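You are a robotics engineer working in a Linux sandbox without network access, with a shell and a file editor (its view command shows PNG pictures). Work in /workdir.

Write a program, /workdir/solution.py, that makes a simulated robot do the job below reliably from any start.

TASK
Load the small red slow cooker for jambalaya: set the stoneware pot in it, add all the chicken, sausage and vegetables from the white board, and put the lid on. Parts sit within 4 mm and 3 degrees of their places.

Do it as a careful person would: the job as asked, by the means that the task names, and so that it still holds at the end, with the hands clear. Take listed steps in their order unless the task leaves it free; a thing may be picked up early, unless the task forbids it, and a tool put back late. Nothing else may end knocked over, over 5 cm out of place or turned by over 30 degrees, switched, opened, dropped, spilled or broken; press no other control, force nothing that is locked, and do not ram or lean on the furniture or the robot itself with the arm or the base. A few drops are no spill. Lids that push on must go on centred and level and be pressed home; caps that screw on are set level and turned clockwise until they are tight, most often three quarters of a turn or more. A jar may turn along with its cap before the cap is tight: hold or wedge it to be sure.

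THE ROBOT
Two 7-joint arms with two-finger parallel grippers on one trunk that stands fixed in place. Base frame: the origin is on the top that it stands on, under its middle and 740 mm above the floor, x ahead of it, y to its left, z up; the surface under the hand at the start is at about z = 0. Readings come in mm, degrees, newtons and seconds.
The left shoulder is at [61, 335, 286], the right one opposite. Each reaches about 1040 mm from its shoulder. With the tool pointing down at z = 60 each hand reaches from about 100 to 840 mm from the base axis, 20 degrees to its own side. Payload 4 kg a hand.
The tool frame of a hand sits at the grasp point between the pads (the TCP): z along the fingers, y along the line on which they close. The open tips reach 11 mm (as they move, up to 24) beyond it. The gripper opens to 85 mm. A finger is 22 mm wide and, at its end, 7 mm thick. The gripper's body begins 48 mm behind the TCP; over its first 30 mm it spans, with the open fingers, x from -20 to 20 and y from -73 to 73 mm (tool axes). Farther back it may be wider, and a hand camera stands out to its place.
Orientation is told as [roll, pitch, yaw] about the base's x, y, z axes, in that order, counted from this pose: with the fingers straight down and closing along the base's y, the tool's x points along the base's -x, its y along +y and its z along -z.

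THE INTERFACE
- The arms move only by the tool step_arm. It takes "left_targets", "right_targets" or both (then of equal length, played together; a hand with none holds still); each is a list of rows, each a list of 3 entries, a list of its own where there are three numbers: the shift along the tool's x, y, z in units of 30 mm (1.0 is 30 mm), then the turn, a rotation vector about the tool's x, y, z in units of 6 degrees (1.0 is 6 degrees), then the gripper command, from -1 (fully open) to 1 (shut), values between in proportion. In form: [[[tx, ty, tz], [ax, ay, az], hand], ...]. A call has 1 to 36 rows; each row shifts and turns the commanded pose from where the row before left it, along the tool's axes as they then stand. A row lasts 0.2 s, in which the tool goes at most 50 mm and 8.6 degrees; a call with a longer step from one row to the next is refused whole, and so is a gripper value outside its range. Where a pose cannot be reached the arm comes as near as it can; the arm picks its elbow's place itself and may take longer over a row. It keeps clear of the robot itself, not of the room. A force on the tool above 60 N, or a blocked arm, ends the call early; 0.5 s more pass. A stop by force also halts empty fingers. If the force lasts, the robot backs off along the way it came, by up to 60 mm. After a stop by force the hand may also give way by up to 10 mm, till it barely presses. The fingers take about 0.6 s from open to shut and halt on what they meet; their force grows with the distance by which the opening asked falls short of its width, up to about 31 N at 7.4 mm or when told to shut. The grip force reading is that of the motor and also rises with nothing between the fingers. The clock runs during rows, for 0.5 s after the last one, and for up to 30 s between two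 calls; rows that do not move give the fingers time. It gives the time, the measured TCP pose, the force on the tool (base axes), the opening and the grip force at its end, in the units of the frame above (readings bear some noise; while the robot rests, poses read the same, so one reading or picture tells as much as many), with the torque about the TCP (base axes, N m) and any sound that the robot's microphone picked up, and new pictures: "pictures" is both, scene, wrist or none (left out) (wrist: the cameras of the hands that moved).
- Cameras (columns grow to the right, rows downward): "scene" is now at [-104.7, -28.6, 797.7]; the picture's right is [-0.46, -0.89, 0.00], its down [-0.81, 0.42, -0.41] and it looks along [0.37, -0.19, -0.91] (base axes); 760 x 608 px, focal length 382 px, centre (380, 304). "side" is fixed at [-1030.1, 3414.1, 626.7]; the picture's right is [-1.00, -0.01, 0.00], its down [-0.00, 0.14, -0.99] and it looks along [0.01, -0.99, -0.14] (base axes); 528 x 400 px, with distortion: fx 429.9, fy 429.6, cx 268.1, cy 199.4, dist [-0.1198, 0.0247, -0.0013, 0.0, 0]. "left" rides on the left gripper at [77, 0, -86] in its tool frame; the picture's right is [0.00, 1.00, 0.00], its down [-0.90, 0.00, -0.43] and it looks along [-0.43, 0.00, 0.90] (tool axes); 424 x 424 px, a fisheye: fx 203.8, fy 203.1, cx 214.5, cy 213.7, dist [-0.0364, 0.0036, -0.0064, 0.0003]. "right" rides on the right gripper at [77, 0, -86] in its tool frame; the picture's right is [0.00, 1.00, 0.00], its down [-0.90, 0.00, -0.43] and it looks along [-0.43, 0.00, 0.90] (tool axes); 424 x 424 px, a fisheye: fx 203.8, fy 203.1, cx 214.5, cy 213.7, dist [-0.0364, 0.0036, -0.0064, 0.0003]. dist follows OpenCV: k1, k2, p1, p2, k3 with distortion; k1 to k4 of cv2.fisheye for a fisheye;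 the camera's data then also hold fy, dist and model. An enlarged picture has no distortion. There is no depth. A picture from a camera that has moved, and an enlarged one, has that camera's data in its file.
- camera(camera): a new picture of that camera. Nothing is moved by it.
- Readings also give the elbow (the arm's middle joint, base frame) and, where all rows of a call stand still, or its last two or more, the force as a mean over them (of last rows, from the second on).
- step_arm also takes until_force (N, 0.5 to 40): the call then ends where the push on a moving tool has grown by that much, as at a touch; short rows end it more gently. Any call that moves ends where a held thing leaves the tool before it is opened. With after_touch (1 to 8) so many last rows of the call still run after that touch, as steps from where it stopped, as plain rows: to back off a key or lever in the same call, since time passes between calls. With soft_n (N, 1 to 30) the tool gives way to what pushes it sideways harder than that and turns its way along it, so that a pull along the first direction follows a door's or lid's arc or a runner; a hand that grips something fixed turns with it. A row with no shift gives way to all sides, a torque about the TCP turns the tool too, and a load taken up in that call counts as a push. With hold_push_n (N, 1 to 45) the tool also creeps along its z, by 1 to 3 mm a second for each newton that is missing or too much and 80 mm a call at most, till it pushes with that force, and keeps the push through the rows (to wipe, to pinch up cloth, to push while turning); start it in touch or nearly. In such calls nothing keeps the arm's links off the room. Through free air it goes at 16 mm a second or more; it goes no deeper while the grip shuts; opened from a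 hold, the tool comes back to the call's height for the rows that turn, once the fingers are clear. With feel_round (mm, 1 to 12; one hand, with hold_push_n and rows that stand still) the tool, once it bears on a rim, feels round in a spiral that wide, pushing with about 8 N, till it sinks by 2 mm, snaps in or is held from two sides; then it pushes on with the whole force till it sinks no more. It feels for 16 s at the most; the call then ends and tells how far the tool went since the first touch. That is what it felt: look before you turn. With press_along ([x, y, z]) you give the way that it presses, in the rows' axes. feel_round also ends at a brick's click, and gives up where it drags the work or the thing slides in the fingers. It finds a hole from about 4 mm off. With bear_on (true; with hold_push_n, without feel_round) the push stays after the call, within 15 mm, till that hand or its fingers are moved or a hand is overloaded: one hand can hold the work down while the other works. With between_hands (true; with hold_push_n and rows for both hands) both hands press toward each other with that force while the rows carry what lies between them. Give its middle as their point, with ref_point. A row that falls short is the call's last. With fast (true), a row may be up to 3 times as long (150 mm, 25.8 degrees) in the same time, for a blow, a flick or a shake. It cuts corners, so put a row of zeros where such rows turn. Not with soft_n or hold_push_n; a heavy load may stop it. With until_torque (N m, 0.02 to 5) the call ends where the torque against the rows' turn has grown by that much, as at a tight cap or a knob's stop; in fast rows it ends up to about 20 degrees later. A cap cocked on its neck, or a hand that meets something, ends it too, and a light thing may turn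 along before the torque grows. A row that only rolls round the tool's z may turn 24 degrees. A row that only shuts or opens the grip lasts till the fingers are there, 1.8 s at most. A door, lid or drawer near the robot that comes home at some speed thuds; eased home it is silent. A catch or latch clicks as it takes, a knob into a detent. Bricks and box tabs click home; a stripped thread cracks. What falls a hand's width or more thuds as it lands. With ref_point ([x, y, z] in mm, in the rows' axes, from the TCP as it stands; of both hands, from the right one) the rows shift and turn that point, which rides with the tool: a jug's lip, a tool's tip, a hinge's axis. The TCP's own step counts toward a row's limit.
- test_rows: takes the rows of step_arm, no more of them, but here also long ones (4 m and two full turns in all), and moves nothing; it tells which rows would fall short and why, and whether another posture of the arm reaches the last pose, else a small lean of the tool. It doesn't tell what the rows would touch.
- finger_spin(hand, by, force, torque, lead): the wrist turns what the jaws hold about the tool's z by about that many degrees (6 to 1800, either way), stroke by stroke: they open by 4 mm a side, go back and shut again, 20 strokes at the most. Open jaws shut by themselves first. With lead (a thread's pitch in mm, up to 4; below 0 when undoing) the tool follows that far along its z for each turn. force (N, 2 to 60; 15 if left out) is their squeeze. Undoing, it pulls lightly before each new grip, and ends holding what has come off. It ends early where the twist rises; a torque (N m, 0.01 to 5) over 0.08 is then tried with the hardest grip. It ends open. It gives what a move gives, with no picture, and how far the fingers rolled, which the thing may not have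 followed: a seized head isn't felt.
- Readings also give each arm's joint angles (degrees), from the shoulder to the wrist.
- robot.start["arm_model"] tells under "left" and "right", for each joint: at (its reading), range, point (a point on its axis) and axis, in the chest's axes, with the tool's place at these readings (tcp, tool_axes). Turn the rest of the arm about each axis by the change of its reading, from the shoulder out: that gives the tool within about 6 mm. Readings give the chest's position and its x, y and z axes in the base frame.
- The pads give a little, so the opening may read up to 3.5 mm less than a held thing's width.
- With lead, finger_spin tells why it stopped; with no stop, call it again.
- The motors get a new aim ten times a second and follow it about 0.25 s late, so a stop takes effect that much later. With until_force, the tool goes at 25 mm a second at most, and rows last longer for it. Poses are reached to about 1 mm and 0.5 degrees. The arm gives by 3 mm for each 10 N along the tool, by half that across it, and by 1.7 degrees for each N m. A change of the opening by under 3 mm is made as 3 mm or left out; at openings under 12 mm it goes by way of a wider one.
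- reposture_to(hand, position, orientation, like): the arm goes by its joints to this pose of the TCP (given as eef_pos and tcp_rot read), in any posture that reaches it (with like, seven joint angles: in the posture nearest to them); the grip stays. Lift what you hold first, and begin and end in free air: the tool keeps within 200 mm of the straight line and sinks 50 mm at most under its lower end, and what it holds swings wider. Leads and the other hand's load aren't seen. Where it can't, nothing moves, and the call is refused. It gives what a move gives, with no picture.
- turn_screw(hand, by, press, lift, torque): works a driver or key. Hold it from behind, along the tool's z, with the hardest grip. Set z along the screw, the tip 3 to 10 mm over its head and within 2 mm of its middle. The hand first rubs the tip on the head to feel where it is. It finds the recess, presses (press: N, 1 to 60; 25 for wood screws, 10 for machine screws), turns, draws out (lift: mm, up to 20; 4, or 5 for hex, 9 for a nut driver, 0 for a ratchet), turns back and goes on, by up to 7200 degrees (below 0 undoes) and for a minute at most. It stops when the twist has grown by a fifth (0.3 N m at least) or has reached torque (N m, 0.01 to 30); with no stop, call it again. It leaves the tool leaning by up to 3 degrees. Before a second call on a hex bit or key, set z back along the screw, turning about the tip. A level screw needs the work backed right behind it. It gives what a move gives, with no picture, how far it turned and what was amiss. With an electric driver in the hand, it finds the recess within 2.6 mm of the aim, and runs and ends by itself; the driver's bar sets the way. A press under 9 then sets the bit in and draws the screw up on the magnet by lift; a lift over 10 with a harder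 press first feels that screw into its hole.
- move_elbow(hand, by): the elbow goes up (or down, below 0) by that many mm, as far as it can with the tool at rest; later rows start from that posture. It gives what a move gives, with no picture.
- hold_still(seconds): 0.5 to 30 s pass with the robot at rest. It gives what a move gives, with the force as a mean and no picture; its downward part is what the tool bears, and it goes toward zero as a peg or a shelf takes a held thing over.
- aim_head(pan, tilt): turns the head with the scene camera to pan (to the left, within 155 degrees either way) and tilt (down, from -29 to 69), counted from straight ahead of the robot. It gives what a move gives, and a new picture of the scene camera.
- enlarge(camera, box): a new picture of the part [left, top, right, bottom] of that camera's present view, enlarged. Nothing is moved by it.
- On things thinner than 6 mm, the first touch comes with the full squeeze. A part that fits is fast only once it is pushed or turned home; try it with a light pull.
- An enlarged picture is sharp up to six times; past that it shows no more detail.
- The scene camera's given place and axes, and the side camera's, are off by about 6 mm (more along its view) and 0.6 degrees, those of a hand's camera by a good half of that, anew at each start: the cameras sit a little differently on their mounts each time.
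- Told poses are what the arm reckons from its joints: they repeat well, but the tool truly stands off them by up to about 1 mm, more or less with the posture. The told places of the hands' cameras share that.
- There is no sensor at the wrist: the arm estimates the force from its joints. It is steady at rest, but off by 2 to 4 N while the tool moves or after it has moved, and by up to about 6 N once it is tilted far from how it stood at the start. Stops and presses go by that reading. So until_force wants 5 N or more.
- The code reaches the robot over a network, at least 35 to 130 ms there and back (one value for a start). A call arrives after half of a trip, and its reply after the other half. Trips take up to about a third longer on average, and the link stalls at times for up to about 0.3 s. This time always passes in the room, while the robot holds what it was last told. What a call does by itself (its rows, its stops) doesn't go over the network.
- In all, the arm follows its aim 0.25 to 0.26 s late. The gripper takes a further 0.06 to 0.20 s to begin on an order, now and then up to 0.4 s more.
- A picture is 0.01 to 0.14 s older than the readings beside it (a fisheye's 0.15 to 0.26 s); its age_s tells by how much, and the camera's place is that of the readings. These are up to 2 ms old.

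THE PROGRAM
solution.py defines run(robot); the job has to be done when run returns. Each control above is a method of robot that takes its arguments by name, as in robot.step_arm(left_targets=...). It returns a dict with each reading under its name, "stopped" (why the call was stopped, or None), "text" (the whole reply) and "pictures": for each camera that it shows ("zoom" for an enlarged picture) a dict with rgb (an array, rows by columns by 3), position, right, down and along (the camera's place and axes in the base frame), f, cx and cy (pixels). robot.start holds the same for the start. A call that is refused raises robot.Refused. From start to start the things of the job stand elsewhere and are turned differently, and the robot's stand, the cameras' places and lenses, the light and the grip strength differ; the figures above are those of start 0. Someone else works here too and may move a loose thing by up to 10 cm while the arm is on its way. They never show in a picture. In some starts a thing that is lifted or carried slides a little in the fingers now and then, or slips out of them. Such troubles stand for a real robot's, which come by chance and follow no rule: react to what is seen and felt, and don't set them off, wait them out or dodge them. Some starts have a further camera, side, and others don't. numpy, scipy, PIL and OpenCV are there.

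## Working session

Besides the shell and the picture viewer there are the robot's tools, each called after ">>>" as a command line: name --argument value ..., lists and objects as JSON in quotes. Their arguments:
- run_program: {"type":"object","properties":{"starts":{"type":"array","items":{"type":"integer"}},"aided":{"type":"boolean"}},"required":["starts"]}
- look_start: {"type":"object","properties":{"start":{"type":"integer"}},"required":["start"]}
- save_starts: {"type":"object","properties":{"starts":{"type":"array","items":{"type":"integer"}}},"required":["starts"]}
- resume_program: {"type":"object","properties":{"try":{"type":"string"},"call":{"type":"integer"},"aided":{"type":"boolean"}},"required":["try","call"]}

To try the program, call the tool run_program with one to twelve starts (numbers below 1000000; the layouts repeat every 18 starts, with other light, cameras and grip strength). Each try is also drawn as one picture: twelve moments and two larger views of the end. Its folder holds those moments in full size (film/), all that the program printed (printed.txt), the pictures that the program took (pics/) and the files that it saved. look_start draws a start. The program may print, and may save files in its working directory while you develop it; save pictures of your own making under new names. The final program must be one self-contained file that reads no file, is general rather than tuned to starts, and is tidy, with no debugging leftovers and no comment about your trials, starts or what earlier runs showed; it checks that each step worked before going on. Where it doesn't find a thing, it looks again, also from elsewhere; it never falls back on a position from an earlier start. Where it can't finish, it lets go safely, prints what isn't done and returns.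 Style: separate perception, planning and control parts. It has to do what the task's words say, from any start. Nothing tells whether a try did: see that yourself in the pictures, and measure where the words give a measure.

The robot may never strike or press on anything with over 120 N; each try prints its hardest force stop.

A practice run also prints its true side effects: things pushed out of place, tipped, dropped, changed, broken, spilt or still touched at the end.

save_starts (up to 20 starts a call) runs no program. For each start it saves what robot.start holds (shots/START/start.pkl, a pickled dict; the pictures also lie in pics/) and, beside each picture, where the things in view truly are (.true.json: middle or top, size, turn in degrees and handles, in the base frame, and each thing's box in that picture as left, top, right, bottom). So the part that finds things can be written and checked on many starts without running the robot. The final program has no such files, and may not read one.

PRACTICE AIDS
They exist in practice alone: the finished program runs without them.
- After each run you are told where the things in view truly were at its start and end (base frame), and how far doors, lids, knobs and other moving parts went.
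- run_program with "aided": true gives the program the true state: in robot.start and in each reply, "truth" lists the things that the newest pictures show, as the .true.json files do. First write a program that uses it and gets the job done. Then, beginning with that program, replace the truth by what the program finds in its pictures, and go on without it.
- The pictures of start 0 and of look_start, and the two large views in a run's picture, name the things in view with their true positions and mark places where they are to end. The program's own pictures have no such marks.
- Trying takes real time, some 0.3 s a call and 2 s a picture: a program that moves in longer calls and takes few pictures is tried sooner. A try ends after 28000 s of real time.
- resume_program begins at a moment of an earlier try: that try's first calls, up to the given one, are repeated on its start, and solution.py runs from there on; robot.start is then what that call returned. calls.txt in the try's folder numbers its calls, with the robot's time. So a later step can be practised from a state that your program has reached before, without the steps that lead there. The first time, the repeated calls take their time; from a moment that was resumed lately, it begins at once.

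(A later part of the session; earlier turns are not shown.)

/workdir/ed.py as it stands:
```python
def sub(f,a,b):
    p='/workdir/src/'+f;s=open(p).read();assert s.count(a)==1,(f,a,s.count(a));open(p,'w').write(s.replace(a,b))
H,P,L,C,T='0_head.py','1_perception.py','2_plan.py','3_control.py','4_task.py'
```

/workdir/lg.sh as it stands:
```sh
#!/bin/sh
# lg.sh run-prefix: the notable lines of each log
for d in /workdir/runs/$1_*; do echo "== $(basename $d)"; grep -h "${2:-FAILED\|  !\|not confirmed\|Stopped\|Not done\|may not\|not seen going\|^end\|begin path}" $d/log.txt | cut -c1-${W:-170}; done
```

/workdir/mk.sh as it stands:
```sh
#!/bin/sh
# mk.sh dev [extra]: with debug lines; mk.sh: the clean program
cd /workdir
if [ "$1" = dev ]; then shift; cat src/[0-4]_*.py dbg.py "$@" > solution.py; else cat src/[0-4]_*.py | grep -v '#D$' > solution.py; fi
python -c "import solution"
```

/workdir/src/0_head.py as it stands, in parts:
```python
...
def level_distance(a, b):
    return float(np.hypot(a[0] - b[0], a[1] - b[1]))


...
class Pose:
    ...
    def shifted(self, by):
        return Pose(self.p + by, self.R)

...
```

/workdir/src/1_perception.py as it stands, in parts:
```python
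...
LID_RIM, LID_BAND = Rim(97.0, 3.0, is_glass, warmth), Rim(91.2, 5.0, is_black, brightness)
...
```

```bash
cd /workdir && cat src/4_task.py
```

```text
# ---------------------------------------------------------------------------
# The job
# ---------------------------------------------------------------------------

class Worker:
    """Both arms and what is known of the scene: gets the hands about, and finds and measures things."""

    def __init__(self, robot):
        self.link = Link(robot)
        self.arms = [Arm(self.link, side) for side in SIDES]
        self.overviews = [View(robot.start["pictures"][arm.side], arm.camera) for arm in self.arms]
        self.scene = Scene(find_walls(self.overviews))
        self.parked, self.calibrated = set(), set()
        self.main, self.surveys = self.arms[1], []

    def other(self, arm):
        return self.arms[1 - self.arms.index(arm)]

    @staticmethod
    def yaws_across(arm, place):
        """Yaws of a hand at this place from which the wrist can make half a turn."""
        return bearing(place - arm.kin.shoulder) + np.arange(60, 121, 15)

    def fixtures(self):
        return Obstacles(self.scene, [arm.kin.column() for arm in self.arms])

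    def planner(self, arm, without=None, balls=(), opening=None):
        other = self.other(arm)
        body = np.vstack([other.kin.column()] + [part[0] for part in other.kin.balls(other.q[None], other.opening)])
        obstacles = Obstacles(self.scene, [body + Kinematics.GUARD, *balls], without)
        return Planner(arm.kin, obstacles, opening or arm.opening)

    def plan_to(self, arm, poses, costs=0.0, safe=SAFE_HEIGHT):
        routes = [[pose] for pose in poses]
        return self.planner(arm).choose(arm.q, routes, costs + np.zeros(len(poses)), wanted=30.0, safe=safe)

    def begin(self, arm, plan):
        """Brings the hand to the first pose of a plan."""
        if plan is None:
            raise Failure("there is no free way for the arm")
        self.parked.discard(arm)
        arm.sync()
        trouble = arm.approach(plan)
        if trouble or plan.score<3: show(arm,f'  begin path {len(plan.path)} score {plan.score:.1f} {trouble}')  #D
        if trouble:
            raise Failure(f"the {arm.side} arm was stopped ({trouble})")

    def park(self, arm):
        """Folds the arm up on its own side."""
        if arm not in self.parked:
            azimuths = np.sign(arm.kin.shoulder[1]) * np.arange(0, 91, 10.0)
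            poses = [Pose(at_height(arm.kin.shoulder + 290 * heading(a), 330), pointing_down(a + 180))
                     for a in azimuths]
            with contextlib.suppress(Failure):
                self.begin(arm, self.plan_to(arm, poses, -0.2 * np.abs(azimuths), safe=330))
                self.parked.add(arm)

    def look_at(self, arm, target, distance, yaws=ALL_YAWS, leans=(0, 12, 25), safe=SAFE_HEIGHT):
        """A view of the target from as nearly straight above as can be; None if the arm can't get there."""
        self.park(self.other(arm))
        fixtures, plans = self.fixtures(), []
        for lean in leans:
            poses = [pose for pose in look_poses(target, distance, lean, yaws)
                     if not lean or fixtures.in_sight(pose.p + pose.R @ CAMERA_AT, target + 10 * UP)]
            plan = poses and self.plan_to(arm, poses, 0.4 * lean, safe)
            plans += [plan] if plan else []
            if plan and plan.score > 8 - 0.4 * lean:
                break
        try:
            self.begin(arm, max(plans, key=lambda plan: plan.score, default=None))
        except Failure:
            return None
        return arm.look()

    def survey(self):
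        """Looks the whole table over, from other places each time, and lists what is there."""
        scene, views = self.scene, []
        shift = (0, -110, 60, -50)[len(self.surveys) % 4]
        xs, y = [170 + 0.4 * shift, 420 + 0.4 * shift], 330.0 + shift
        while True:
            for x in xs:
                view = self.look_at(self.arms[int(y < -60)], np.array([x, y, 0]), 470, leans=(0,), safe=330)
                views += [view] if view else []
            scene.walls = find_walls(self.overviews + views)
            last = scene.walls[1] + 180
            if y < last + 60:
                break
            xs, y = xs[::-1], max(y - 230, last)
        self.surveys.append(views)
        self.overviews += views
        scene.leaflets = find_leaflets(self.overviews, scene.walls[0])
        scene.find_vessels(views)
        if scene.cooker:
            pieces = [piece for view in views for piece in self.sightings(view, Grid.around(view.eye, 360, 2.0))]
            scene.food = []
            scene.note(sorted((p for p in pieces if p.slant < 36), key=lambda p: -p.slant))
        report(self)  #D

    def sightings(self, view, grid):
        fixtures = self.fixtures()
        return [piece for piece in find_pieces(view, grid, self.scene.cooker)
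                if fixtures.in_the_open(piece.centre) and fixtures.in_sight(view.eye, piece.centre)]

    def look_round(self, arm, yaw):
        """Traces the cooker's rim from above its middle, from two sides and from above again, turned round."""
        top, circles = self.scene.cooker.centre + COOKER_RIM.z * UP, []
        across, aside = self.yaws_across(arm, top), 110 * heading(yaw)
        stations = ((0, 225, across), (aside, 285, ALL_YAWS), (-aside, 285, ALL_YAWS), (0, 225, across + 180))
        for shift, distance, yaws in stations:
            view = self.look_at(arm, top + shift, distance, yaws, leans=(0,))
            circle = view and find_circle(view, COOKER_RIM, near=top)
            if circle:
                top = circle.centre
                circles.append(circle)
        return circles

    def measure_cooker(self, arm):
        """Places the cooker and its handles, and calibrates the arm's camera on it."""
        cooker = self.scene.cooker
        guess = rough_yaw(self.surveys[-1], cooker.centre, COOKER_RIM, COOKER_HANDLES)
        for yaw in (guess, guess + 90):
            circles = self.look_round(arm, yaw)
            foot = calibrate(arm.camera, circles, COOKER_RIM, cooker.centre) if len(circles) > 1 else None
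            if foot is None:
                raise Failure("the views of the cooker don't agree")
            self.calibrated.add(arm)
            cooker.centre, cooker.yaw = foot, find_yaw([c.view for c in circles], foot, COOKER_RIM, COOKER_HANDLES)
            check(self,'cooker',cooker)  #D
            if cooker.yaw is not None:
                return
        raise Failure("the cooker's handles don't show")

    def measure_pot(self, arm):
        """Looks down at the pot, from farther off if it isn't seen at once."""
        for distance in (245, 330, 245):
            known = self.scene.pot
            view = self.look_at(arm, known.centre + POT_TOP * UP, distance)
            pot = view and find_pot(view, known.centre)
            if pot:
                self.scene.place_pot(pot)
                check(self,'pot',pot)  #D
                if level_distance(pot.centre, known.centre) < 25 and pot.yaw is not None:
                    return
        raise Failure("the pot is not seen")

    def check_knocks(self):
        if self.link.knocks >= 3:
            raise Failure("the arms keep meeting something that is not seen")

    def persist(self, step, tries):
        """Runs step(number of the try); after a failure it looks the table over and starts anew."""
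        for number in range(tries - 1):
            try:
                return step(number)
            except Failure:
                print('FAILED',step.__name__,sys.exc_info()[1])  #D
                self.check_knocks()
                self.survey()
        return step(tries - 1)


class PotSetting:
    """Sets the pot into the cooker, centred and with its lugs over the cooker's handles."""

    def __init__(self, worker):
        self.worker, self.scene = worker, worker.scene

    def put_in(self, tries):
        if not (self.scene.cooker and self.scene.pot):
            raise Failure("the cooker or the pot is not found")
        arm = min(self.worker.arms, key=lambda arm: level_distance(arm.kin.shoulder, self.scene.pot.centre))
        if not self.scene.pot_is_in:
            self.worker.main = arm
            self.worker.measure_cooker(arm)
            self.worker.measure_pot(arm)
            self.carry(arm, recheck=tries < 2)
        self.worker.measure_pot(self.worker.main)

    def carry(self, arm, recheck):
        pot, cooker = self.scene.pot, self.scene.cooker
        arm.grip(50)
        plan = self.worker.planner(arm, without=pot).choose(arm.q, *pot_routes(pot, cooker), fingers=False)
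        self.worker.begin(arm, plan)
        before, grip, *aloft, lowest = plan.route[:9]
        print('pot plan',round(plan.score,1),'aside',round(wrap(bearing(grip.p-pot.centre)-pot.yaw,180)))  #D
        if recheck and not stands_there(arm.look(), POT_RIM, pot):
            raise Failure("the pot is not where it was seen")
        if arm.feel(grip, speed=25) > 3 or not 15 < arm.grip(0, 4) < 25:
            arm.let_go(50, before)
            raise Failure("the pot's rim is not gripped")
        show(arm,f'pot grip {arm.reading("grasp_force")}')  #D
        passed, trouble = [], None
        while aloft and not trouble:
            passed.append(aloft.pop(0))
            trouble = arm.move(passed[-1], speed=60, spin=18)
            print('   carry',arm.width,arm.reading('force'))  #D
            if not trouble and not 15 < arm.width < 25:
                trouble = "the pot sags in the fingers"
        show(arm,'pot over')  #D
        if not trouble and recheck and not stands_there(arm.look(), COOKER_RIM, cooker):
            trouble = "the cooker is not where it was seen"
        if not trouble and arm.feel(lowest.shifted(-12 * UP), slack=22, force=8) > 22:
            trouble = "the pot doesn't go into the cooker"
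        if not arm.holds:
            arm.let_go(50, backed(arm.aim, 80))
            raise Failure("the pot has slipped from the fingers")
        if trouble:
            arm.move(*passed[::-1], speed=60, spin=18)
            arm.feel(grip.shifted(-3 * UP), slack=12)
            arm.let_go(50, backed(arm.aim, 90))
            raise Failure(trouble)
        tilted, opened, leaned, clear, away = pot_release(Pose(arm.aim.p, lowest.R))
        arm.move(tilted, speed=10, spin=4, rest=2)
        arm.move(opened, speed=10, opening=34, rest=2)
        arm.move(leaned, clear, speed=8, spin=5)
        arm.move(away, speed=60)
        self.scene.pot = Vessel(cooker.centre + POT_SEAT * UP, cooker.yaw)

    def is_true(self, tolerance):
        pot, cooker = self.scene.pot, self.scene.cooker
        print('align',round(level_distance(pot.centre, cooker.centre),1),round(wrap(pot.yaw - cooker.yaw, 180),1))  #D
        return (level_distance(pot.centre, cooker.centre) < 2.0 * tolerance
                and abs(wrap(pot.yaw - cooker.yaw, 180)) < 1.3 * tolerance)

    def align(self):
        """Slides the seated pot by a lug till it sits true."""
        if self.scene.cooker.yaw is None:
            raise Failure("the cooker's handles are hidden under the pot")
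        arm = self.worker.main
        for tolerance in (1.0, 1.0, 1.0, 1.3, 1.3):
            if self.is_true(tolerance):
                return
            arm.grip(66)
            routes = lug_routes(self.scene.pot, self.scene.cooker)
            plan = self.worker.planner(arm, without=self.scene.pot).choose(arm.q, *routes, fingers=False)
            self.worker.begin(arm, plan)
            _, pinch, *slide, _ = plan.route
            if arm.feel(pinch) < 3 and 36 < arm.grip(0, 3) < 50:
                arm.move(*slide, speed=12, spin=6, rest=2)
            arm.let_go(66, backed(arm.aim, 60))
            self.worker.measure_pot(arm)
        if not self.is_true(1.8):
            raise Failure("the pot doesn't stay true in the cooker")


class FoodAdding:
    """Brings the food into the pot, piece by piece in the recipe's order."""

    TRIES = 6
    SQUEEZE = 4.5  # how far the fingers are asked past the first touch

    def __init__(self, worker):
        self.worker, self.scene = worker, worker.scene
        self.added, self.tried, self.grips = [], [], []

    def add_all(self):
        for kind, count in RECIPE.items():
            self.add_listed([kind])
            for _ in range(2):
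                if self.added.count(kind) < count:
                    self.worker.survey()
                    self.add_listed([kind])
        for _ in range(3):
            count = len(self.added)
            self.worker.survey()
            self.add_listed(list(RECIPE))
            if len(self.added) == count:
                break
        if len(self.added) < sum(RECIPE.values()) and self.scene.food:
            raise Failure("a piece of food can't be picked up")

    def tries_at(self, piece):
        return sum(level_distance(piece.centre, place) < 25 for place in self.tried)

    def add_listed(self, kinds):
        while len(self.tried) < 10 * self.TRIES:
            self.worker.check_knocks()
            pieces = [p for p in self.scene.food if p.kind in kinds and self.tries_at(p) < self.TRIES]
            if not pieces:
                return
            piece = min(pieces, key=lambda p: (kinds.index(p.kind), p.centre[1]))
            tries = self.tries_at(piece)
            self.tried.append(piece.centre)
            with contextlib.suppress(Failure):
                self.add(piece, kinds, tries)

    def add(self, piece, kinds, tries):
        arm = self.arms_for(piece)[-1 if tries in (3, 4) else 0]
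        print('piece',piece.kind,piece.centre,arm.side,'tries',tries,'t',arm.link.latest['time_s'])  #D
        if arm not in self.worker.calibrated:
            self.calibrate_on(arm, piece)
        piece = self.inspect(arm, piece, tries)
        if piece is None or piece.kind not in kinds:
            print('  not confirmed',piece and piece.kind)  #D
            return
        route = self.pick(arm, piece, tries)
        try:
            self.drop(arm)
        except Failure:
            if arm.carries_food():
                self.put_back(arm, route)
            raise
        self.scene.food.remove(piece)
        self.added.append(piece.kind)

    def arms_for(self, piece):
        """The arms that reach the pot, best first: the one that set it, unless the other is clearly better placed."""
        grips = [route[1] for route in piece_routes(piece, (0, -25, 25), (0,))[0]]
        drops = [route[1] for route in drop_routes(self.scene.pot, np.zeros((0, 3)))[0]]

        def merit(arm):
            postures = arm.kin.postures(grips, rolls=(-30, 0, 30))[0]
            obstacles = Obstacles(self.scene, [self.worker.other(arm).kin.column() + Kinematics.GUARD])
            room = Planner(arm.kin, obstacles, 50).room(postures).max() if len(postures) else -np.inf
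            return np.clip(room, -20, 20) + 10 * arm.kin.reaches(drops).mean() + 6 * (arm is self.worker.main)

        able = [arm for arm in self.worker.arms if arm.kin.reaches(hover_poses(self.scene.pot)).mean() > 0.3]
        return sorted(able or self.worker.arms, key=merit, reverse=True)

    def calibrate_on(self, arm, piece):
        """Centres the arm's camera by two looks at a piece, if the arm can take them."""
        across, seen = self.worker.yaws_across(arm, piece.centre), []
        for yaws in (across, across + 180):
            view = self.worker.look_at(arm, piece.centre, 220, yaws, leans=(0,))
            near = self.worker.sightings(view, Grid.around(piece.centre, 70, 1.25)) if view else []
            seen += [p for p in near if level_distance(p.centre, piece.centre) < 18][:1]
        if len(seen) == 2 and level_distance(seen[0].centre, seen[1].centre) < 18:
            centre_camera(arm.camera, *seen)
            self.worker.calibrated.add(arm)

    def inspect(self, arm, piece, tries):
        """Looks closely at a listed piece and renews the list around it. Returns its new sighting, or None."""
        yaws = [yaw + 135 * tries for yaw in range(-90, 91, 30)] if tries else ALL_YAWS
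        view = self.worker.look_at(arm, piece.centre, 220, yaws)
        if view is None:
            raise Failure("the piece can't be looked at")
        seen = self.worker.sightings(view, Grid.around(piece.centre, 170, 1.25))
        seen.sort(key=lambda p: -level_distance(p.centre, piece.centre))
        self.scene.food.remove(piece)
        self.scene.note([p for p in seen if level_distance(p.centre, piece.centre) < 135])
        return seen[-1] if seen and level_distance(seen[-1].centre, piece.centre) < 20 else None

    def plan_pick(self, arm, piece):
        """The best way to take the piece, upright if there is room, and its width there. Grips that failed are shunned."""
        neighbours = [np.array([(*p.centre, FOOD_R)]) for p in self.scene.food if p is not piece]
        planner, choices = self.worker.planner(arm, balls=neighbours), []
        shunned = [bearing(grip.R[:, 1]) - 90 for grip in self.grips if level_distance(grip.p, piece.centre) < 25]
        for pitches, rolls in (((0,), (0,)), ((-24, -12, 12, 24), (0,)), ((-42, -30, 0, 30, 42), (-10, 0, 10))):
            routes, costs, widths = piece_routes(piece, pitches, rolls, shunned)
            plan = planner.choose(arm.q, routes, costs, wanted=12.0)
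            choices += [(plan, widths[plan.index])] if plan else []
            if plan and plan.score > 4:
                break
        if not choices:
            raise Failure("there is no free way to the piece")
        return max(choices, key=lambda choice: choice[0].score)

    def pick(self, arm, piece, tries):
        arm.grip(50)
        plan, width = self.plan_pick(arm, piece)
        before, grip, lifted, away = plan.route
        self.grips.append(grip)
        self.worker.begin(arm, plan)
        print('  grasp',piece.centre,'slant',round(piece.slant),'score',round(plan.score,1),'width',round(width),'tcp',grip.p,'lean',round(np.degrees(np.arccos(min(1,-grip.R[2,2])))));check(self.worker,'piece',piece)  #D
        if tries < 2:
            seen = find_pieces(arm.look(), Grid.around(piece.centre, 70, 1.25), self.scene.cooker)
            if not any(level_distance(p.centre, piece.centre) < 14 for p in seen):
                raise Failure("the piece is not where it was seen")
        opening = max(width + 18, arm.opening)
        arm.move(backed(grip, 36), speed=100, opening=opening)
        short = arm.feel(grip, speed=25, force=6)
        if short > 8:
            arm.move(before, speed=80)
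            raise Failure("the fingers don't get down beside the piece")
        if short > 0.1:
            arm.move(arm.aim.shifted(3 * UP), speed=20)  # the tips come forward as they close
        tender = piece.kind == "tomato" and tries < 3  # it dents at once, so the first touch has to hold it
        if not arm.pinch(width, 0 if tender else self.SQUEEZE):
            arm.let_go(opening, before)
            raise Failure("the piece is not gripped")
        arm.move(lifted, away, speed=80)
        if not arm.carries_food():
            raise Failure("the piece has slipped from the fingers")
        return plan.route

    def hover(self, arm):
        """Carries the piece over the middle of the pot. Returns the view from there."""
        for recheck in (True, False):
            self.worker.begin(arm, self.worker.plan_to(arm, hover_poses(self.scene.pot)))
            view = arm.look()
            if not recheck or stands_there(view, POT_RIM, self.scene.pot):
                return view
            self.worker.measure_pot(arm)

    def drop(self, arm):
        contents = find_contents(self.hover(arm), self.scene.pot)
        opening = arm.width + 12
        routes = drop_routes(self.scene.pot, contents)
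        plan = self.worker.planner(arm, opening=opening).choose(arm.q, *routes, wanted=10.0)
        self.worker.begin(arm, plan)
        above, low = plan.route
        held = arm.carries_food()
        arm.move(backed(low, 25), speed=120)
        arm.feel(low, slack=25, speed=25, force=5)
        print('  drop',low.p-self.scene.pot.centre,'score',round(plan.score,1),'contents',len(contents),'w',arm.width,arm.reading('grasp_force'))  #D
        arm.let_go(opening, above)
        if not held:
            raise Failure("the piece has slipped from the fingers")

    def put_back(self, arm, route):
        before, grip, lifted, away = route
        self.worker.begin(arm, self.worker.planner(arm).choose(arm.q, [[away, lifted]], [0.0]))
        arm.move(lifted, grip.shifted(2 * UP), speed=60)
        arm.let_go(arm.width + 12, before)


class LidClosing:
    """Lays the lid into the pot's recess."""

    def __init__(self, worker):
        self.worker, self.scene = worker, worker.scene

    def put_on(self, tries):
        if not self.scene.lid:
            raise Failure("the lid is not found")
        arm = self.worker.main
        self.worker.measure_pot(arm)
        if not self.is_on(arm):
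            self.carry(arm, recheck=tries < 3)
            if not self.is_on(arm):
                raise Failure("the lid is not in the middle of the pot")

    def is_on(self, arm):
        """Looks down at the lid to renew its place. Tells whether it lies in the middle of the pot."""
        known = self.scene.lid.centre
        view = self.worker.look_at(arm, known, 240)
        circle = view and (trace_circle(view, LID_BAND, known) if known[2] > POT_SEAT else find_lid(view, known))
        if not circle or circle.share < 0.3:
            raise Failure("the lid is not seen")
        self.scene.lid = Vessel(at_height(circle.centre, known[2]))
        check(self.worker,'lid',self.scene.lid)  #D
        pot = known[2] > POT_SEAT and trace_circle(view, POT_RIM, self.scene.pot.centre)
        if pot: print('lid on',circle.centre-pot.centre,round(circle.share,2),round(circle.radius,1))  #D
        return bool(pot) and level_distance(pot.centre, circle.centre) < 3.8

    def carry(self, arm, recheck):
        lid, pot = self.scene.lid, self.scene.pot
        arm.grip(55)
        plan = self.worker.planner(arm, without=lid).choose(arm.q, *lid_routes(lid, pot))
        self.worker.begin(arm, plan)
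        before, grip, aloft, over, seated = plan.route
        if recheck and not stands_there(arm.look(), LID_BAND if lid.centre[2] > POT_SEAT else LID_RIM, lid):
            raise Failure("the lid is not where it was seen")
        arm.move(backed(grip, 25), speed=100)
        if arm.feel(grip) > 4 or not 24 < arm.grip(0, 3) < 33:
            arm.let_go(55, before)
            raise Failure("the lid's knob is not gripped")
        trouble = arm.move(aloft, over, speed=90, spin=20)
        place = pot.centre + POT_LEDGE * UP
        if not trouble:
            band = trace_circle(arm.look(), LID_BAND, place + over.p - seated.p, reach=10)
            print('  in hand',band and (band.centre-place,band.share,band.radius))  #D
            if band and band.share > 0.3 and level_distance(band.centre, place) < 10:
                seated = seated.shifted((place - band.centre) * [1, 1, 0])
            arm.move(Pose(at_height(seated.p, over.p[2]), seated.R), speed=20)
            if arm.feel(seated.shifted(-5 * UP), slack=9, speed=12, force=6) > 9.5:
                trouble = "the lid doesn't sink into the pot"
        if not arm.holds:
            if level_distance(arm.aim.p, place) < POT_INNER_R / 2:
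                self.scene.lid = Vessel(at_height(arm.aim.p, place[2]))
            arm.let_go(55, backed(arm.aim, 40))
            raise Failure("the lid has slipped from the fingers")
        if trouble:
            arm.move(Pose(at_height(arm.aim.p, aloft.p[2]), arm.aim.R), aloft, speed=90, spin=20)
            arm.feel(grip.shifted(-3 * UP), slack=12, speed=25)
            arm.let_go(55, before)
            raise Failure(trouble)
        arm.let_go(55, backed(seated, 60))
        self.scene.lid = Vessel(place)


def run(robot):
    worker = Worker(robot)
    pot, food, lid = PotSetting(worker), FoodAdding(worker), LidClosing(worker)
    undone = ["setting the pot in", "adding the food", "putting the lid on"]
    try:
        worker.survey()
        worker.persist(pot.put_in, 6)
        try:
            pot.align()
            undone.remove("setting the pot in")
        except Failure as failure:
            print(f"The pot may not sit true, as {failure}.")
        food.add_all()
        undone.remove("adding the food")
        missing = sum(RECIPE.values()) - len(food.added)
        if missing > 0:
            print(f"{missing} piece(s) of the recipe were not seen going in, and none is left on the table.")
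        worker.persist(lid.put_on, 5)
        undone.remove("putting the lid on")
    except (Failure, robot.Refused) as failure:
        print(f"Stopped, as {failure}.")
    for arm in worker.arms:
        arm.set_down()
        worker.park(arm)
    print(f"Not done: {', '.join(undone)}." if undone else "The cooker is loaded.")
    print('end',worker.link.latest['time_s'],food.added)  #D
```

```bash
cd /workdir && python - <<'E'
from ed import *
sub(T,"""            if band and band.share > 0.3 and level_distance(band.centre, place) < 10:
                seated""","""            sharp = band and band.share > 0.3 and abs(band.radius - LID_BAND.radius) < 1.5
            if sharp and 2.5 < level_distance(band.centre, place) < 10:
                seated""")
E
./mk.sh dev && grep -h "in hand\|lid on" runs/03[6-9]_*/log.txt | head -60
```

```text
  in hand (array([ 0.4,  1.4, 31. ]), 0.5333333333333333, 91.6128261659388)
lid on [-0.2 -0.5 -4.5]
  in hand (array([-0.3, -0.4, 31. ]), 0.55, 91.1628547887612)
lid on [ 0.6 -0.3 -4.5]
  in hand (array([-0.2, -0.6, 31. ]), 0.5388888888888889, 90.06803732809276)
lid on [ 0.2  0.8 -4.5]
  in hand (array([-0.3,  0.9, 31. ]), 0.5333333333333333, 90.29244094807518)
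lid on [-0.  -0.5 -4.5]
  in hand (array([ 0.1,  0.3, 31. ]), 0.5166666666666667, 91.10742857626232)
lid on [ 0.5 -0.7 -4.5]
  in hand (array([-0.8,  0.3, 31. ]), 0.5277777777777778, 91.3457032301181)
lid on [ 0.3 -1.1 -4.5]
  in hand (array([-4.2, -1.6, 31. ]), 0.5333333333333333, 86.88227918545883)
  in hand (array([-0.1, -1.1, 31. ]), 0.5111111111111111, 91.96974029260925)
lid on [-0.7  0.3 -4.5]
  in hand (array([-2. , -0.2, 31. ]), 0.5277777777777778, 90.85577737858931)
lid on [ 0.1  0.9 -4.5]
  in hand (array([-0.2,  0.2, 31. ]), 0.5388888888888889, 92.14290746273882)
lid on [ 0.7  0.3 -4.5]
  in hand (array([-1.1, -0.5, 31. ]), 0.5277777777777778, 90.64920099107366)
lid on [-0.  -0.1 -4.5]
  in hand (array([ 0.2, -0. , 31. ]), 0.5166666666666667, 90.62441176232738)
lid on [-0.5 -0.6 -4.5]
  in hand (array([ 0.1,  0.4, 31. ]), 0.5166666666666667, 91.53894683429598)
lid on [ 0.  -0.4 -4.5]
  in hand (array([-1.8,  0.9, 31. ]), 0.5277777777777778, 91.52463398331824)
lid on [ 1.1 -0.1 -4.5]
  in hand (array([-0.4, -0.4, 31. ]), 0.5166666666666667, 90.95367525373258)
lid on [-0.4 -0.2 -4.5]
  in hand (array([-0.8,  0.6, 31. ]), 0.5388888888888889, 91.67660916048834)
lid on [ 1.4 -0.2 -4.5]
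  in hand (array([ 0.9,  2. , 31. ]), 0.5166666666666667, 91.3572923307095)
lid on [-0.  -1.6 -4.5]
  in hand (array([-0.2,  0.1, 31. ]), 0.5277777777777778, 91.81181577839888)
lid on [ 0.9  1.4 -4.5]
  in hand (array([-0.9, -1. , 31. ]), 0.5388888888888889, 91.340097754762)
lid on [ 1.1  0.1 -4.5]
  in hand (array([ 0.1, -0.8, 31. ]), 0.5222222222222223, 91.63113306513354)
lid on [ 0.8 -0.3 -4.5]
  in hand (array([-0.3, -1.7, 31. ]), 0.5333333333333333, 90.21681964885195)
lid on [ 0.3  0.8 -4.5]
  in hand (array([-0.8,  1.1, 31. ]), 0.5333333333333333, 91.29094041207402)
lid on [ 0.  -0.9 -4.5]
  in hand (array([ 1.1,  0.9, 31. ]), 0.5277777777777778, 91.42103135059324)
lid on [-0.6  0.6 -4.5]
```

>>> run_program --starts '[79,72,73,75,76,77]' --aided true

```text
start 79: the program ran to its end; ended at 942 s after 576 calls; force stops 0; side effects: none; picture: runs/041_start79/film.png
truly, at the start (base frame, mm): small red slow cooker middle [356.0, -190.0, 59.0], turned -90.0 degrees; black stoneware pot middle [264.0, -494.0, 48.0], turned 106.0 degrees; chicken piece middle [248.0, 259.0, 17.0], turned -91.0 degrees; chicken piece middle [379.0, 82.0, 20.0], turned 100.0 degrees; tomato chunk middle [504.0, 150.0, 10.0], turned -42.0 degrees; tomato chunk middle [130.0, -141.0, 10.0], turned -179.0 degrees; celery piece middle [387.0, 243.0, 13.0], turned -156.0 degrees; celery piece middle [296.0, 201.0, 17.0], turned -107.0 degrees; bell pepper piece middle [154.0, 35.0, 9.0], turned -114.0 degrees; onion wedge middle [245.0, 130.0, 18.0], turned 126.0 degrees; sausage piece middle [118.0, 207.0, 12.0], turned 13.0 degrees; sausage piece middle [83.0, 28.0, 12.0], turned -48.0 degrees; sausage piece middle [185.0, 36.0, 14.0], turned -93.0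 degrees; small glass lid middle [539.0, -57.0, 26.0], turned -92.0 degrees; shrimp platter leaflet middle [642.0, 285.0, 133.0], turned -90.0 degrees; cooked shrimp middle [436.0, 314.0, 16.0], turned -6.0 degrees
truly, at the end (base frame, mm): small red slow cooker middle [356.0, -190.0, 59.0], turned -90.0 degrees; black stoneware pot middle [347.0, -189.0, 84.0], turned 90.0 degrees; chicken piece middle [333.0, -193.0, 54.0], turned -177.0 degrees; chicken piece middle [369.0, -190.0, 54.0], turned 27.0 degrees; tomato chunk middle [393.0, -168.0, 52.0], turned -64.0 degrees; tomato chunk middle [286.0, -208.0, 58.0], turned 143.0 degrees; celery piece middle [320.0, -150.0, 72.0], turned -149.0 degrees; celery piece middle [370.0, -133.0, 66.0], turned -105.0 degrees; bell pepper piece middle [308.0, -166.0, 51.0], turned -131.0 degrees; onion wedge middle [388.0, -142.0, 57.0], turned 116.0 degrees; sausage piece middle [372.0, -229.0, 54.0], turned -28.0 degrees; sausage piece middle [332.0, -221.0, 54.0], turned -30.0 degrees; sausage piece middle [344.0, -142.0, 56.0], turned 180.0 degrees; small glass lid middle [348.0, -189.0, 150.0], turned -92.0 degrees; cooked shrimp middle [261.0, 481.0, 16.0], turned -20.0 degrees; cooked shrimp middle [260.0, 399.0, 16.0], turned 20.0 degrees
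truly, parts that move: small cooker dial turns from 0 (shut) to 180 (open) degrees: 0 at the start, 0 to 0 on the way, 0 at the end

start 72: the program ran to its end; ended at 926 s after 585 calls; force stops 0; side effects: none; picture: runs/041_start72/film.png
truly, at the start (base frame, mm): small red slow cooker middle [306.0, -190.0, 59.0], turned -90.0 degrees; black stoneware pot middle [286.0, -476.0, 48.0], turned -84.0 degrees; chicken piece middle [333.0, 53.0, 20.0], turned -176.0 degrees; chicken piece middle [307.0, 1.0, 20.0], turned -146.0 degrees; tomato chunk middle [336.0, 107.0, 18.0], turned 9.0 degrees; tomato chunk middle [240.0, 5.0, 18.0], turned 173.0 degrees; celery piece middle [84.0, 42.0, 9.0], turned 159.0 degrees; celery piece middle [49.0, 135.0, 9.0], turned 154.0 degrees; bell pepper piece middle [221.0, 131.0, 17.0], turned 9.0 degrees; onion wedge middle [420.0, 147.0, 10.0], turned 121.0 degrees; sausage piece middle [151.0, 111.0, 17.0], turned 82.0 degrees; sausage piece middle [391.0, 206.0, 12.0], turned -101.0 degrees; sausage piece middle [244.0, 178.0, 20.0], turned -102.0 degrees; small glass lid middle [504.0, -46.0, 26.0], turned -95.0 degrees; shrimp platter leaflet middle [592.0, 285.0, 133.0], turned -90.0 degrees; cooked shrimp middle [399.0, 309.0, 16.0], turned -5.0 degrees
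truly, at the end (base frame, mm): small red slow cooker middle [306.0, -190.0, 59.0], turned -90.0 degrees; black stoneware pot middle [297.0, -191.0, 84.0], turned -89.0 degrees; chicken piece middle [286.0, -208.0, 54.0], turned 121.0 degrees; chicken piece middle [311.0, -171.0, 54.0], turned -150.0 degrees; tomato chunk middle [274.0, -158.0, 82.0], turned -52.0 degrees; tomato chunk middle [265.0, -140.0, 58.0], turned 163.0 degrees; celery piece middle [297.0, -139.0, 72.0], turned -175.0 degrees; celery piece middle [321.0, -237.0, 59.0], turned 124.0 degrees; bell pepper piece middle [295.0, -249.0, 51.0], turned -100.0 degrees; sausage piece middle [269.0, -174.0, 54.0], turned 52.0 degrees; sausage piece middle [346.0, -177.0, 56.0], turned 161.0 degrees; sausage piece middle [335.0, -212.0, 54.0], turned -152.0 degrees; small glass lid middle [297.0, -191.0, 150.0], turned -94.0 degrees; jambalaya leaflet middle [561.0, -405.0, 133.0], turned -86.0 degrees; cooked shrimp middle [219.0, 475.0, 16.0], turned -20.0 degrees; blue shrimp platter middle [318.0, 680.0, 12.0], turned -90.0 degrees
truly, parts that move: small cooker dial turns from 0 (shut) to 180 (open) degrees: 0 at the start, 0 to 0 on the way, 0 at the end

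start 73: the program ran to its end; ended at 919 s after 569 calls; force stops 0; side effects: none; picture: runs/041_start73/film.png
truly, at the start (base frame, mm): small red slow cooker middle [356.0, -140.0, 59.0], turned -90.0 degrees; black stoneware pot middle [320.0, -481.0, 48.0], turned -138.0 degrees; chicken piece middle [358.0, 97.0, 20.0], turned 115.0 degrees; chicken piece middle [262.0, 32.0, 20.0], turned 78.0 degrees; tomato chunk middle [469.0, 212.0, 10.0], turned -81.0 degrees; tomato chunk middle [372.0, 170.0, 18.0], turned -26.0 degrees; celery piece middle [269.0, 108.0, 17.0], turned 108.0 degrees; celery piece middle [315.0, 300.0, 14.0], turned 143.0 degrees; bell pepper piece middle [144.0, 157.0, 9.0], turned -33.0 degrees; onion wedge middle [139.0, 90.0, 10.0], turned -171.0 degrees; sausage piece middle [159.0, 9.0, 12.0], turned 48.0 degrees; sausage piece middle [177.0, -172.0, 12.0], turned 61.0 degrees; sausage piece middle [102.0, 229.0, 12.0], turned -134.0 degrees; small glass lid middle [567.0, 5.0, 26.0], turned -99.0 degrees; shrimp platter leaflet middle [642.0, 335.0, 133.0], turned -90.0 degrees; cooked shrimp middle [449.0, 359.0, 16.0], turned -5.0 degrees
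truly, at the end (base frame, mm): small red slow cooker middle [356.0, -140.0, 59.0], turned -90.0 degrees; black stoneware pot middle [349.0, -141.0, 84.0], turned -90.0 degrees; chicken piece middle [311.0, -118.0, 54.0], turned 150.0 degrees; chicken piece middle [334.0, -158.0, 54.0], turned 30.0 degrees; tomato chunk middle [313.0, -85.0, 57.0], turned 120.0 degrees; tomato chunk middle [350.0, -128.0, 58.0], turned -4.0 degrees; celery piece middle [354.0, -184.0, 69.0], turned 91.0 degrees; celery piece middle [300.0, -147.0, 59.0], turned 178.0 degrees; bell pepper piece middle [350.0, -190.0, 51.0], turned -83.0 degrees; onion wedge middle [389.0, -161.0, 52.0], turned 175.0 degrees; sausage piece middle [349.0, -97.0, 54.0], turned 6.0 degrees; sausage piece middle [379.0, -125.0, 54.0], turned 128.0 degrees; sausage piece middle [380.0, -197.0, 54.0], turned -152.0 degrees; small glass lid middle [352.0, -140.0, 150.0], turned -97.0 degrees; cooked shrimp middle [269.0, 525.0, 16.0], turned -20.0 degrees; cooked shrimp middle [268.0, 442.0, 16.0], turned 20.0 degrees
truly, parts that move: small cooker dial turns from 0 (shut) to 180 (open) degrees: 0 at the start, 0 to 0 on the way, 0 at the end

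start 75: the program ran to its end; ended at 990 s after 603 calls; force stops 0; side effects: none; picture: runs/041_start75/film.png
truly, at the start (base frame, mm): small red slow cooker middle [264.0, -250.0, 59.0], turned -86.0 degrees; black stoneware pot middle [265.0, -552.0, 48.0], turned -100.0 degrees; chicken piece middle [198.0, -63.0, 20.0], turned 152.0 degrees; chicken piece middle [334.0, 127.0, 20.0], turned -157.0 degrees; tomato chunk middle [274.0, 4.0, 18.0], turned 18.0 degrees; tomato chunk middle [423.0, 145.0, 10.0], turned -81.0 degrees; celery piece middle [187.0, 5.0, 17.0], turned 144.0 degrees; celery piece middle [252.0, 197.0, 13.0], turned -108.0 degrees; bell pepper piece middle [433.0, 85.0, 9.0], turned 118.0 degrees; sausage piece middle [108.0, 53.0, 12.0], turned -92.0 degrees; sausage piece middle [343.0, 18.0, 20.0], turned 120.0 degrees; sausage piece middle [317.0, 183.0, 17.0], turned 116.0 degrees; small glass lid middle [509.0, -95.0, 26.0], turned -81.0 degrees; jambalaya leaflet middle [579.0, -447.0, 133.0], turned -85.0 degrees; shrimp platter leaflet middle [592.0, 235.0, 133.0], turned -90.0 degrees; cooked shrimp middle [399.0, 259.0, 16.0], turned -5.0 degrees
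truly, at the end (base frame, mm): small red slow cooker middle [264.0, -250.0, 59.0], turned -86.0 degrees; black stoneware pot middle [258.0, -251.0, 84.0], turned -86.0 degrees; chicken piece middle [247.0, -270.0, 54.0], turned -130.0 degrees; chicken piece middle [297.0, -229.0, 54.0], turned -150.0 degrees; tomato chunk middle [224.0, -271.0, 80.0], turned 38.0 degrees; tomato chunk middle [274.0, -252.0, 57.0], turned 124.0 degrees; celery piece middle [273.0, -207.0, 56.0], turned 82.0 degrees; celery piece middle [206.0, -283.0, 58.0], turned -132.0 degrees; bell pepper piece middle [276.0, -295.0, 51.0], turned 112.0 degrees; onion wedge middle [251.0, -231.0, 52.0], turned 146.0 degrees; sausage piece middle [301.0, -277.0, 54.0], turned -119.0 degrees; sausage piece middle [215.0, -250.0, 54.0], turned 61.0 degrees; sausage piece middle [231.0, -204.0, 54.0], turned -35.0 degrees; small glass lid middle [257.0, -253.0, 150.0], turned -80.0 degrees; cooked shrimp middle [219.0, 425.0, 16.0], turned -20.0 degrees; blue shrimp platter middle [318.0, 630.0, 12.0], turned -90.0 degrees
truly, parts that move: small cooker dial turns from 0 (shut) to 180 (open) degrees: 0 at the start, 0 to 0 on the way, 0 at the end

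start 76: the program ran to its end; ended at 1027 s after 631 calls; force stops 0; side effects: none; picture: runs/041_start76/film.png
truly, at the start (base frame, mm): small red slow cooker middle [356.0, -290.0, 59.0], turned -90.0 degrees; black stoneware pot middle [368.0, -611.0, 48.0], turned 26.0 degrees; chicken piece middle [505.0, 79.0, 12.0], turned -125.0 degrees; chicken piece middle [75.0, 91.0, 12.0], turned 89.0 degrees; tomato chunk middle [130.0, 200.0, 10.0], turned 83.0 degrees; tomato chunk middle [105.0, -101.0, 10.0], turned -60.0 degrees; celery piece middle [318.0, 143.0, 9.0], turned 97.0 degrees; celery piece middle [172.0, -258.0, 9.0], turned -1.0 degrees; bell pepper piece middle [178.0, -68.0, 9.0], turned -2.0 degrees; onion wedge middle [372.0, -27.0, 18.0], turned 30.0 degrees; sausage piece middle [294.0, -50.0, 20.0], turned 90.0 degrees; sausage piece middle [412.0, 115.0, 16.0], turned 128.0 degrees; sausage piece middle [294.0, 0.0, 20.0], turned 64.0 degrees; small glass lid middle [548.0, -149.0, 26.0], turned -100.0 degrees; small cooker dial middle [227.0, -290.0, 49.0], turned to 0.0 degrees (shut 0.0, open 180.0); jambalaya leaflet middle [642.0, -490.0, 133.0], turned -90.0 degrees
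truly, at the end (base frame, mm): small red slow cooker middle [356.0, -290.0, 59.0], turned -90.0 degrees; black stoneware pot middle [348.0, -288.0, 84.0], turned 91.0 degrees; chicken piece middle [372.0, -249.0, 54.0], turned -118.0 degrees; chicken piece middle [338.0, -269.0, 54.0], turned 27.0 degrees; tomato chunk middle [361.0, -292.0, 56.0], turned -19.0 degrees; tomato chunk middle [401.0, -321.0, 57.0], turned -70.0 degrees; celery piece middle [378.0, -334.0, 52.0], turned -65.0 degrees; celery piece middle [305.0, -267.0, 66.0], turned 33.0 degrees; sausage piece middle [393.0, -288.0, 54.0], turned 44.0 degrees; sausage piece middle [315.0, -296.0, 56.0], turned 129.0 degrees; sausage piece middle [349.0, -332.0, 54.0], turned 59.0 degrees; small glass lid middle [348.0, -287.0, 150.0], turned -100.0 degrees; small cooker dial middle [227.0, -290.0, 49.0], turned to 0.0 degrees (shut 0.0, open 180.0); blue shrimp platter middle [368.0, 580.0, 12.0], turned -90.0 degrees
truly, parts that move: small cooker dial turns from 0 (shut) to 180 (open) degrees: 0 at the start, 0 to 0 on the way, 0 at the end

start 77: the program ran to its end; ended at 1021 s after 639 calls; force stops 0; side effects: none; picture: runs/041_start77/film.png
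truly, at the start (base frame, mm): small red slow cooker middle [354.0, -290.0, 59.0], turned -90.0 degrees; black stoneware pot middle [315.0, -614.0, 48.0], turned 31.0 degrees; chicken piece middle [57.0, 84.0, 12.0], turned -43.0 degrees; chicken piece middle [391.0, -87.0, 20.0], turned 104.0 degrees; tomato chunk middle [126.0, -92.0, 10.0], turned -82.0 degrees; tomato chunk middle [221.0, 86.0, 18.0], turned 12.0 degrees; celery piece middle [351.0, 103.0, 17.0], turned -122.0 degrees; celery piece middle [471.0, 21.0, 9.0], turned -62.0 degrees; bell pepper piece middle [233.0, 154.0, 14.0], turned -68.0 degrees; onion wedge middle [282.0, -71.0, 18.0], turned 55.0 degrees; sausage piece middle [114.0, -192.0, 12.0], turned 169.0 degrees; sausage piece middle [444.0, 96.0, 12.0], turned 12.0 degrees; sausage piece middle [52.0, -83.0, 12.0], turned -147.0 degrees; small glass lid middle [548.0, -142.0, 26.0], turned -95.0 degrees; shrimp platter leaflet middle [642.0, 185.0, 133.0], turned -90.0 degrees; cooked shrimp middle [457.0, 197.0, 16.0], turned -9.0 degrees
truly, at the end (base frame, mm): small red slow cooker middle [354.0, -290.0, 59.0], turned -90.0 degrees; black stoneware pot middle [346.0, -291.0, 84.0], turned 91.0 degrees; chicken piece middle [347.0, -256.0, 54.0], turned -89.0 degrees; chicken piece middle [371.0, -291.0, 54.0], turned 83.0 degrees; tomato chunk middle [306.0, -293.0, 76.0], turned -180.0 degrees; tomato chunk middle [402.0, -262.0, 55.0], turned -93.0 degrees; celery piece middle [325.0, -255.0, 75.0], turned 121.0 degrees; celery piece middle [326.0, -329.0, 75.0], turned -120.0 degrees; bell pepper piece middle [339.0, -310.0, 51.0], turned 119.0 degrees; onion wedge middle [366.0, -330.0, 52.0], turned -30.0 degrees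; sausage piece middle [348.0, -346.0, 54.0], turned 35.0 degrees; sausage piece middle [308.0, -270.0, 54.0], turned -64.0 degrees; sausage piece middle [307.0, -316.0, 54.0], turned 156.0 degrees; small glass lid middle [348.0, -291.0, 150.0], turned -98.0 degrees; blue shrimp platter middle [368.0, 580.0, 12.0], turned -90.0 degrees; cooked shrimp middle [287.0, 373.0, 16.0], turned -25.0 degrees
truly, parts that move: small cooker dial turns from 0 (shut) to 180 (open) degrees: 0 at the start, 0 to 0 on the way, 0 at the end
```

```bash
cd /workdir && W=200 ./lg.sh 041 "FAILED\|  !\|not confirmed\|Stopped\|Not done\|may not\|not seen going\|^end\|begin path\|in hand\|lid on\|  lid \|align"
```

```text
== 041_start72
align 1.1 0.6
  lid [504.5 -45.2   0. ] None TRUE small glass lid err [0.5 0.8] z [0.0, 51.0] yaw -95.0 tilt 0
  in hand (array([-0.9, -0.6, 31. ]), 0.49444444444444446, 91.76812228470565)
  lid [ 297.2 -190.3  124. ] None TRUE small glass lid err [0.2 0.7] z [124.0, 175.0] yaw -94.0 tilt 0
lid on [-0.1  0.1  0.5] 0.98 91.0
end 925.6 ['chicken', 'chicken', 'sausage', 'sausage', 'sausage', 'onion', 'pepper', 'celery', 'celery', 'tomato', 'tomato']
== 041_start73
align 1.8 0.6
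  begin path 1 score -3.9 None l 252.4 [231.4, -117.9, 149.2] [0.0, -0.1, 43.0] err [0.2 0.1] F [-0.7, 1.4, 0.0] M [-0.44, -0.13, -0.09] w 85.3 q [ 41  41 -47  92  33  61  40]
  lid [566.4   4.   -0. ] None TRUE small glass lid err [-0.6 -1. ] z [0.0, 51.0] yaw -99.0 tilt 0
  in hand (array([-2.9, -0.9, 31. ]), 0.5388888888888889, 91.4796659454845)
  lid [ 351.1 -141.4  124. ] None TRUE small glass lid err [-0.9 -1.4] z [124.0, 175.0] yaw -97.0 tilt 0
lid on [2.5 0.9 0.5] 1.0 91.3
end 919.2 ['chicken', 'chicken', 'sausage', 'sausage', 'sausage', 'onion', 'pepper', 'celery', 'celery', 'tomato', 'tomato']
== 041_start75
align 4.2 -0.2
align 1.7 0.2
    ! 442 step_arm stopped in row 2 (left hand): the held thing left the tool; the commanded pose is now the measured one
    ! 493 step_arm stopped in row 2 (left hand): the held thing left the tool; the commanded pose is now the measured one
  lid [510.  -95.6   0. ] None TRUE small glass lid err [ 1.  -0.6] z [0.0, 51.0] yaw -81.0 tilt 0
  in hand (array([-0.3, -1.6, 31. ]), 0.5333333333333333, 91.9497423870338)
  lid [ 258.2 -252.9  124. ] None TRUE small glass lid err [1.2 0.1] z [124.0, 175.0] yaw -80.0 tilt 0
lid on [-0.2 -1.5  0.5] 1.0 91.3
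end 990.1 ['chicken', 'chicken', 'sausage', 'sausage', 'sausage', 'onion', 'pepper', 'celery', 'celery', 'tomato', 'tomato']
== 041_start76
align 0.7 -3.0
align 1.1 0.6
  begin path 1 score -4.3 None l 575.5 [229.9, -208.5, 148.9] [0.0, 0.0, 40.7] err [0.5 0. ] F [0.9, -1.4, 0.9] M [0.34, 0.01, 0.01] w 85.1 q [ 49  51 -48  73  38  72  41]
  begin path 0 score 1.7 None l 588.4 [171.2, -193.9, 90.8] [-0.1, 42.0, 90.0] err [0.6 0.1] F [0.6, -1.3, 1.6] M [0.32, -0.04, 0.07] w 50.4 q [ 69  37  -3 128  26 -27  -8]
FAILED piece the piece has slipped from the fingers
  begin path 0 score 1.4 None r 795.2 [143.4, -104.6, 106.8] [0.0, 24.0, -7.5] err [0.5 0. ] F [-1.8, 1.7, 2.3] M [-0.22, -0.39, -0.01] w 50.4 q [ 32  24 -16 132 -20  41 142]
  lid [ 547.2 -148.3    0. ] None TRUE small glass lid err [-0.8  0.7] z [0.0, 51.0] yaw -100.0 tilt 0
  in hand (array([-0.5,  0.8, 31. ]), 0.5277777777777778, 90.84460056210133)
  lid [ 346.9 -285.7  124. ] None TRUE small glass lid err [-1.1  1.3] z [124.0, 175.0] yaw -100.0 tilt 0
lid on [-0.1  1.7  0.5] 1.0 90.6
end 1026.9 ['chicken', 'chicken', 'sausage', 'sausage', 'sausage', 'onion', 'pepper', 'celery', 'celery', 'tomato', 'tomato']
== 041_start77
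align 0.4 -2.2
align 1.1 0.1
    ! 126 step_arm heard: thud | stopped in row 8 (right hand): the held thing left the tool; the commanded pose is now the measured one
  begin path 0 score 28.7 stopped in row 8 (right hand): the held thing left the tool; the commanded pose is now the measured one r 219.9 [153.6, -17.0, 203.3] [1.2, -8.4, -138.2] err [0. 0.] F [0.3, 
FAILED piece the right arm was stopped (stopped in row 8 (right hand): the held thing left the tool; the commanded pose is now the measured one)
  not confirmed None
  lid [ 549.  -143.9    0. ] None TRUE small glass lid err [ 1.  -1.9] z [0.0, 51.0] yaw -95.0 tilt 0
  in hand (array([-1.5,  0.5, 31. ]), 0.5222222222222223, 90.76458369198855)
  lid [ 348.5 -291.9  124. ] None TRUE small glass lid err [ 0.5 -0.9] z [124.0, 175.0] yaw -98.0 tilt 0
lid on [1.1 0.1 0.5] 1.0 90.8
end 1021.4 ['chicken', 'chicken', 'sausage', 'sausage', 'sausage', 'onion', 'pepper', 'celery', 'celery', 'tomato', 'tomato']
== 041_start79
align 0.7 -1.7
align 1.0 0.1
  begin path 0 score 2.0 None r 723.9 [135.1, -101.6, 105.8] [0.5, -24.1, -98.0] err [0.8 0.6] F [-0.6, 0.4, 3.0] M [0.17, 0.05, 0.35] w 50.4 q [ 69  29  -8 120   8  56  -1]
  lid [539.8 -56.1   0. ] None TRUE small glass lid err [0.8 0.9] z [0.0, 51.0] yaw -92.0 tilt 0
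  in hand (array([-2.8,  1.3, 31. ]), 0.5222222222222223, 90.90413856384521)
  lid [ 348.1 -188.4  124. ] None TRUE small glass lid err [0.1 0.6] z [124.0, 175.0] yaw -92.0 tilt 0
lid on [0.2 0.4 0.5] 1.0 90.8
end 942.0 ['chicken', 'chicken', 'sausage', 'sausage', 'sausage', 'onion', 'pepper', 'celery', 'celery', 'tomato', 'tomato']
```

```bash
cd /workdir && python - <<'E'
from ed import *
sub(T,"""            sharp = band and band.share > 0.3 and abs(band.radius - LID_BAND.radius) < 1.5
            if sharp and 2.5 < level_distance(band.centre, place) < 10:
                seated = seated.shifted((place - band.centre) * [1, 1, 0])
""","""            off = level_distance(band.centre, place) if band and band.share > 0.3 else 0
            if 1.5 < off < 10 and abs(band.radius - LID_BAND.radius) < 1.5:  # half a rim tells no finer than 1.5 mm
                seated = seated.shifted((place - band.centre) * [1, 1, 0] * (1 - 1.5 / off))
""")
sub(T,"circle.centre) < 3.8","circle.centre) < 3.5")
E
./mk.sh dev
```

```text
(no output)
```

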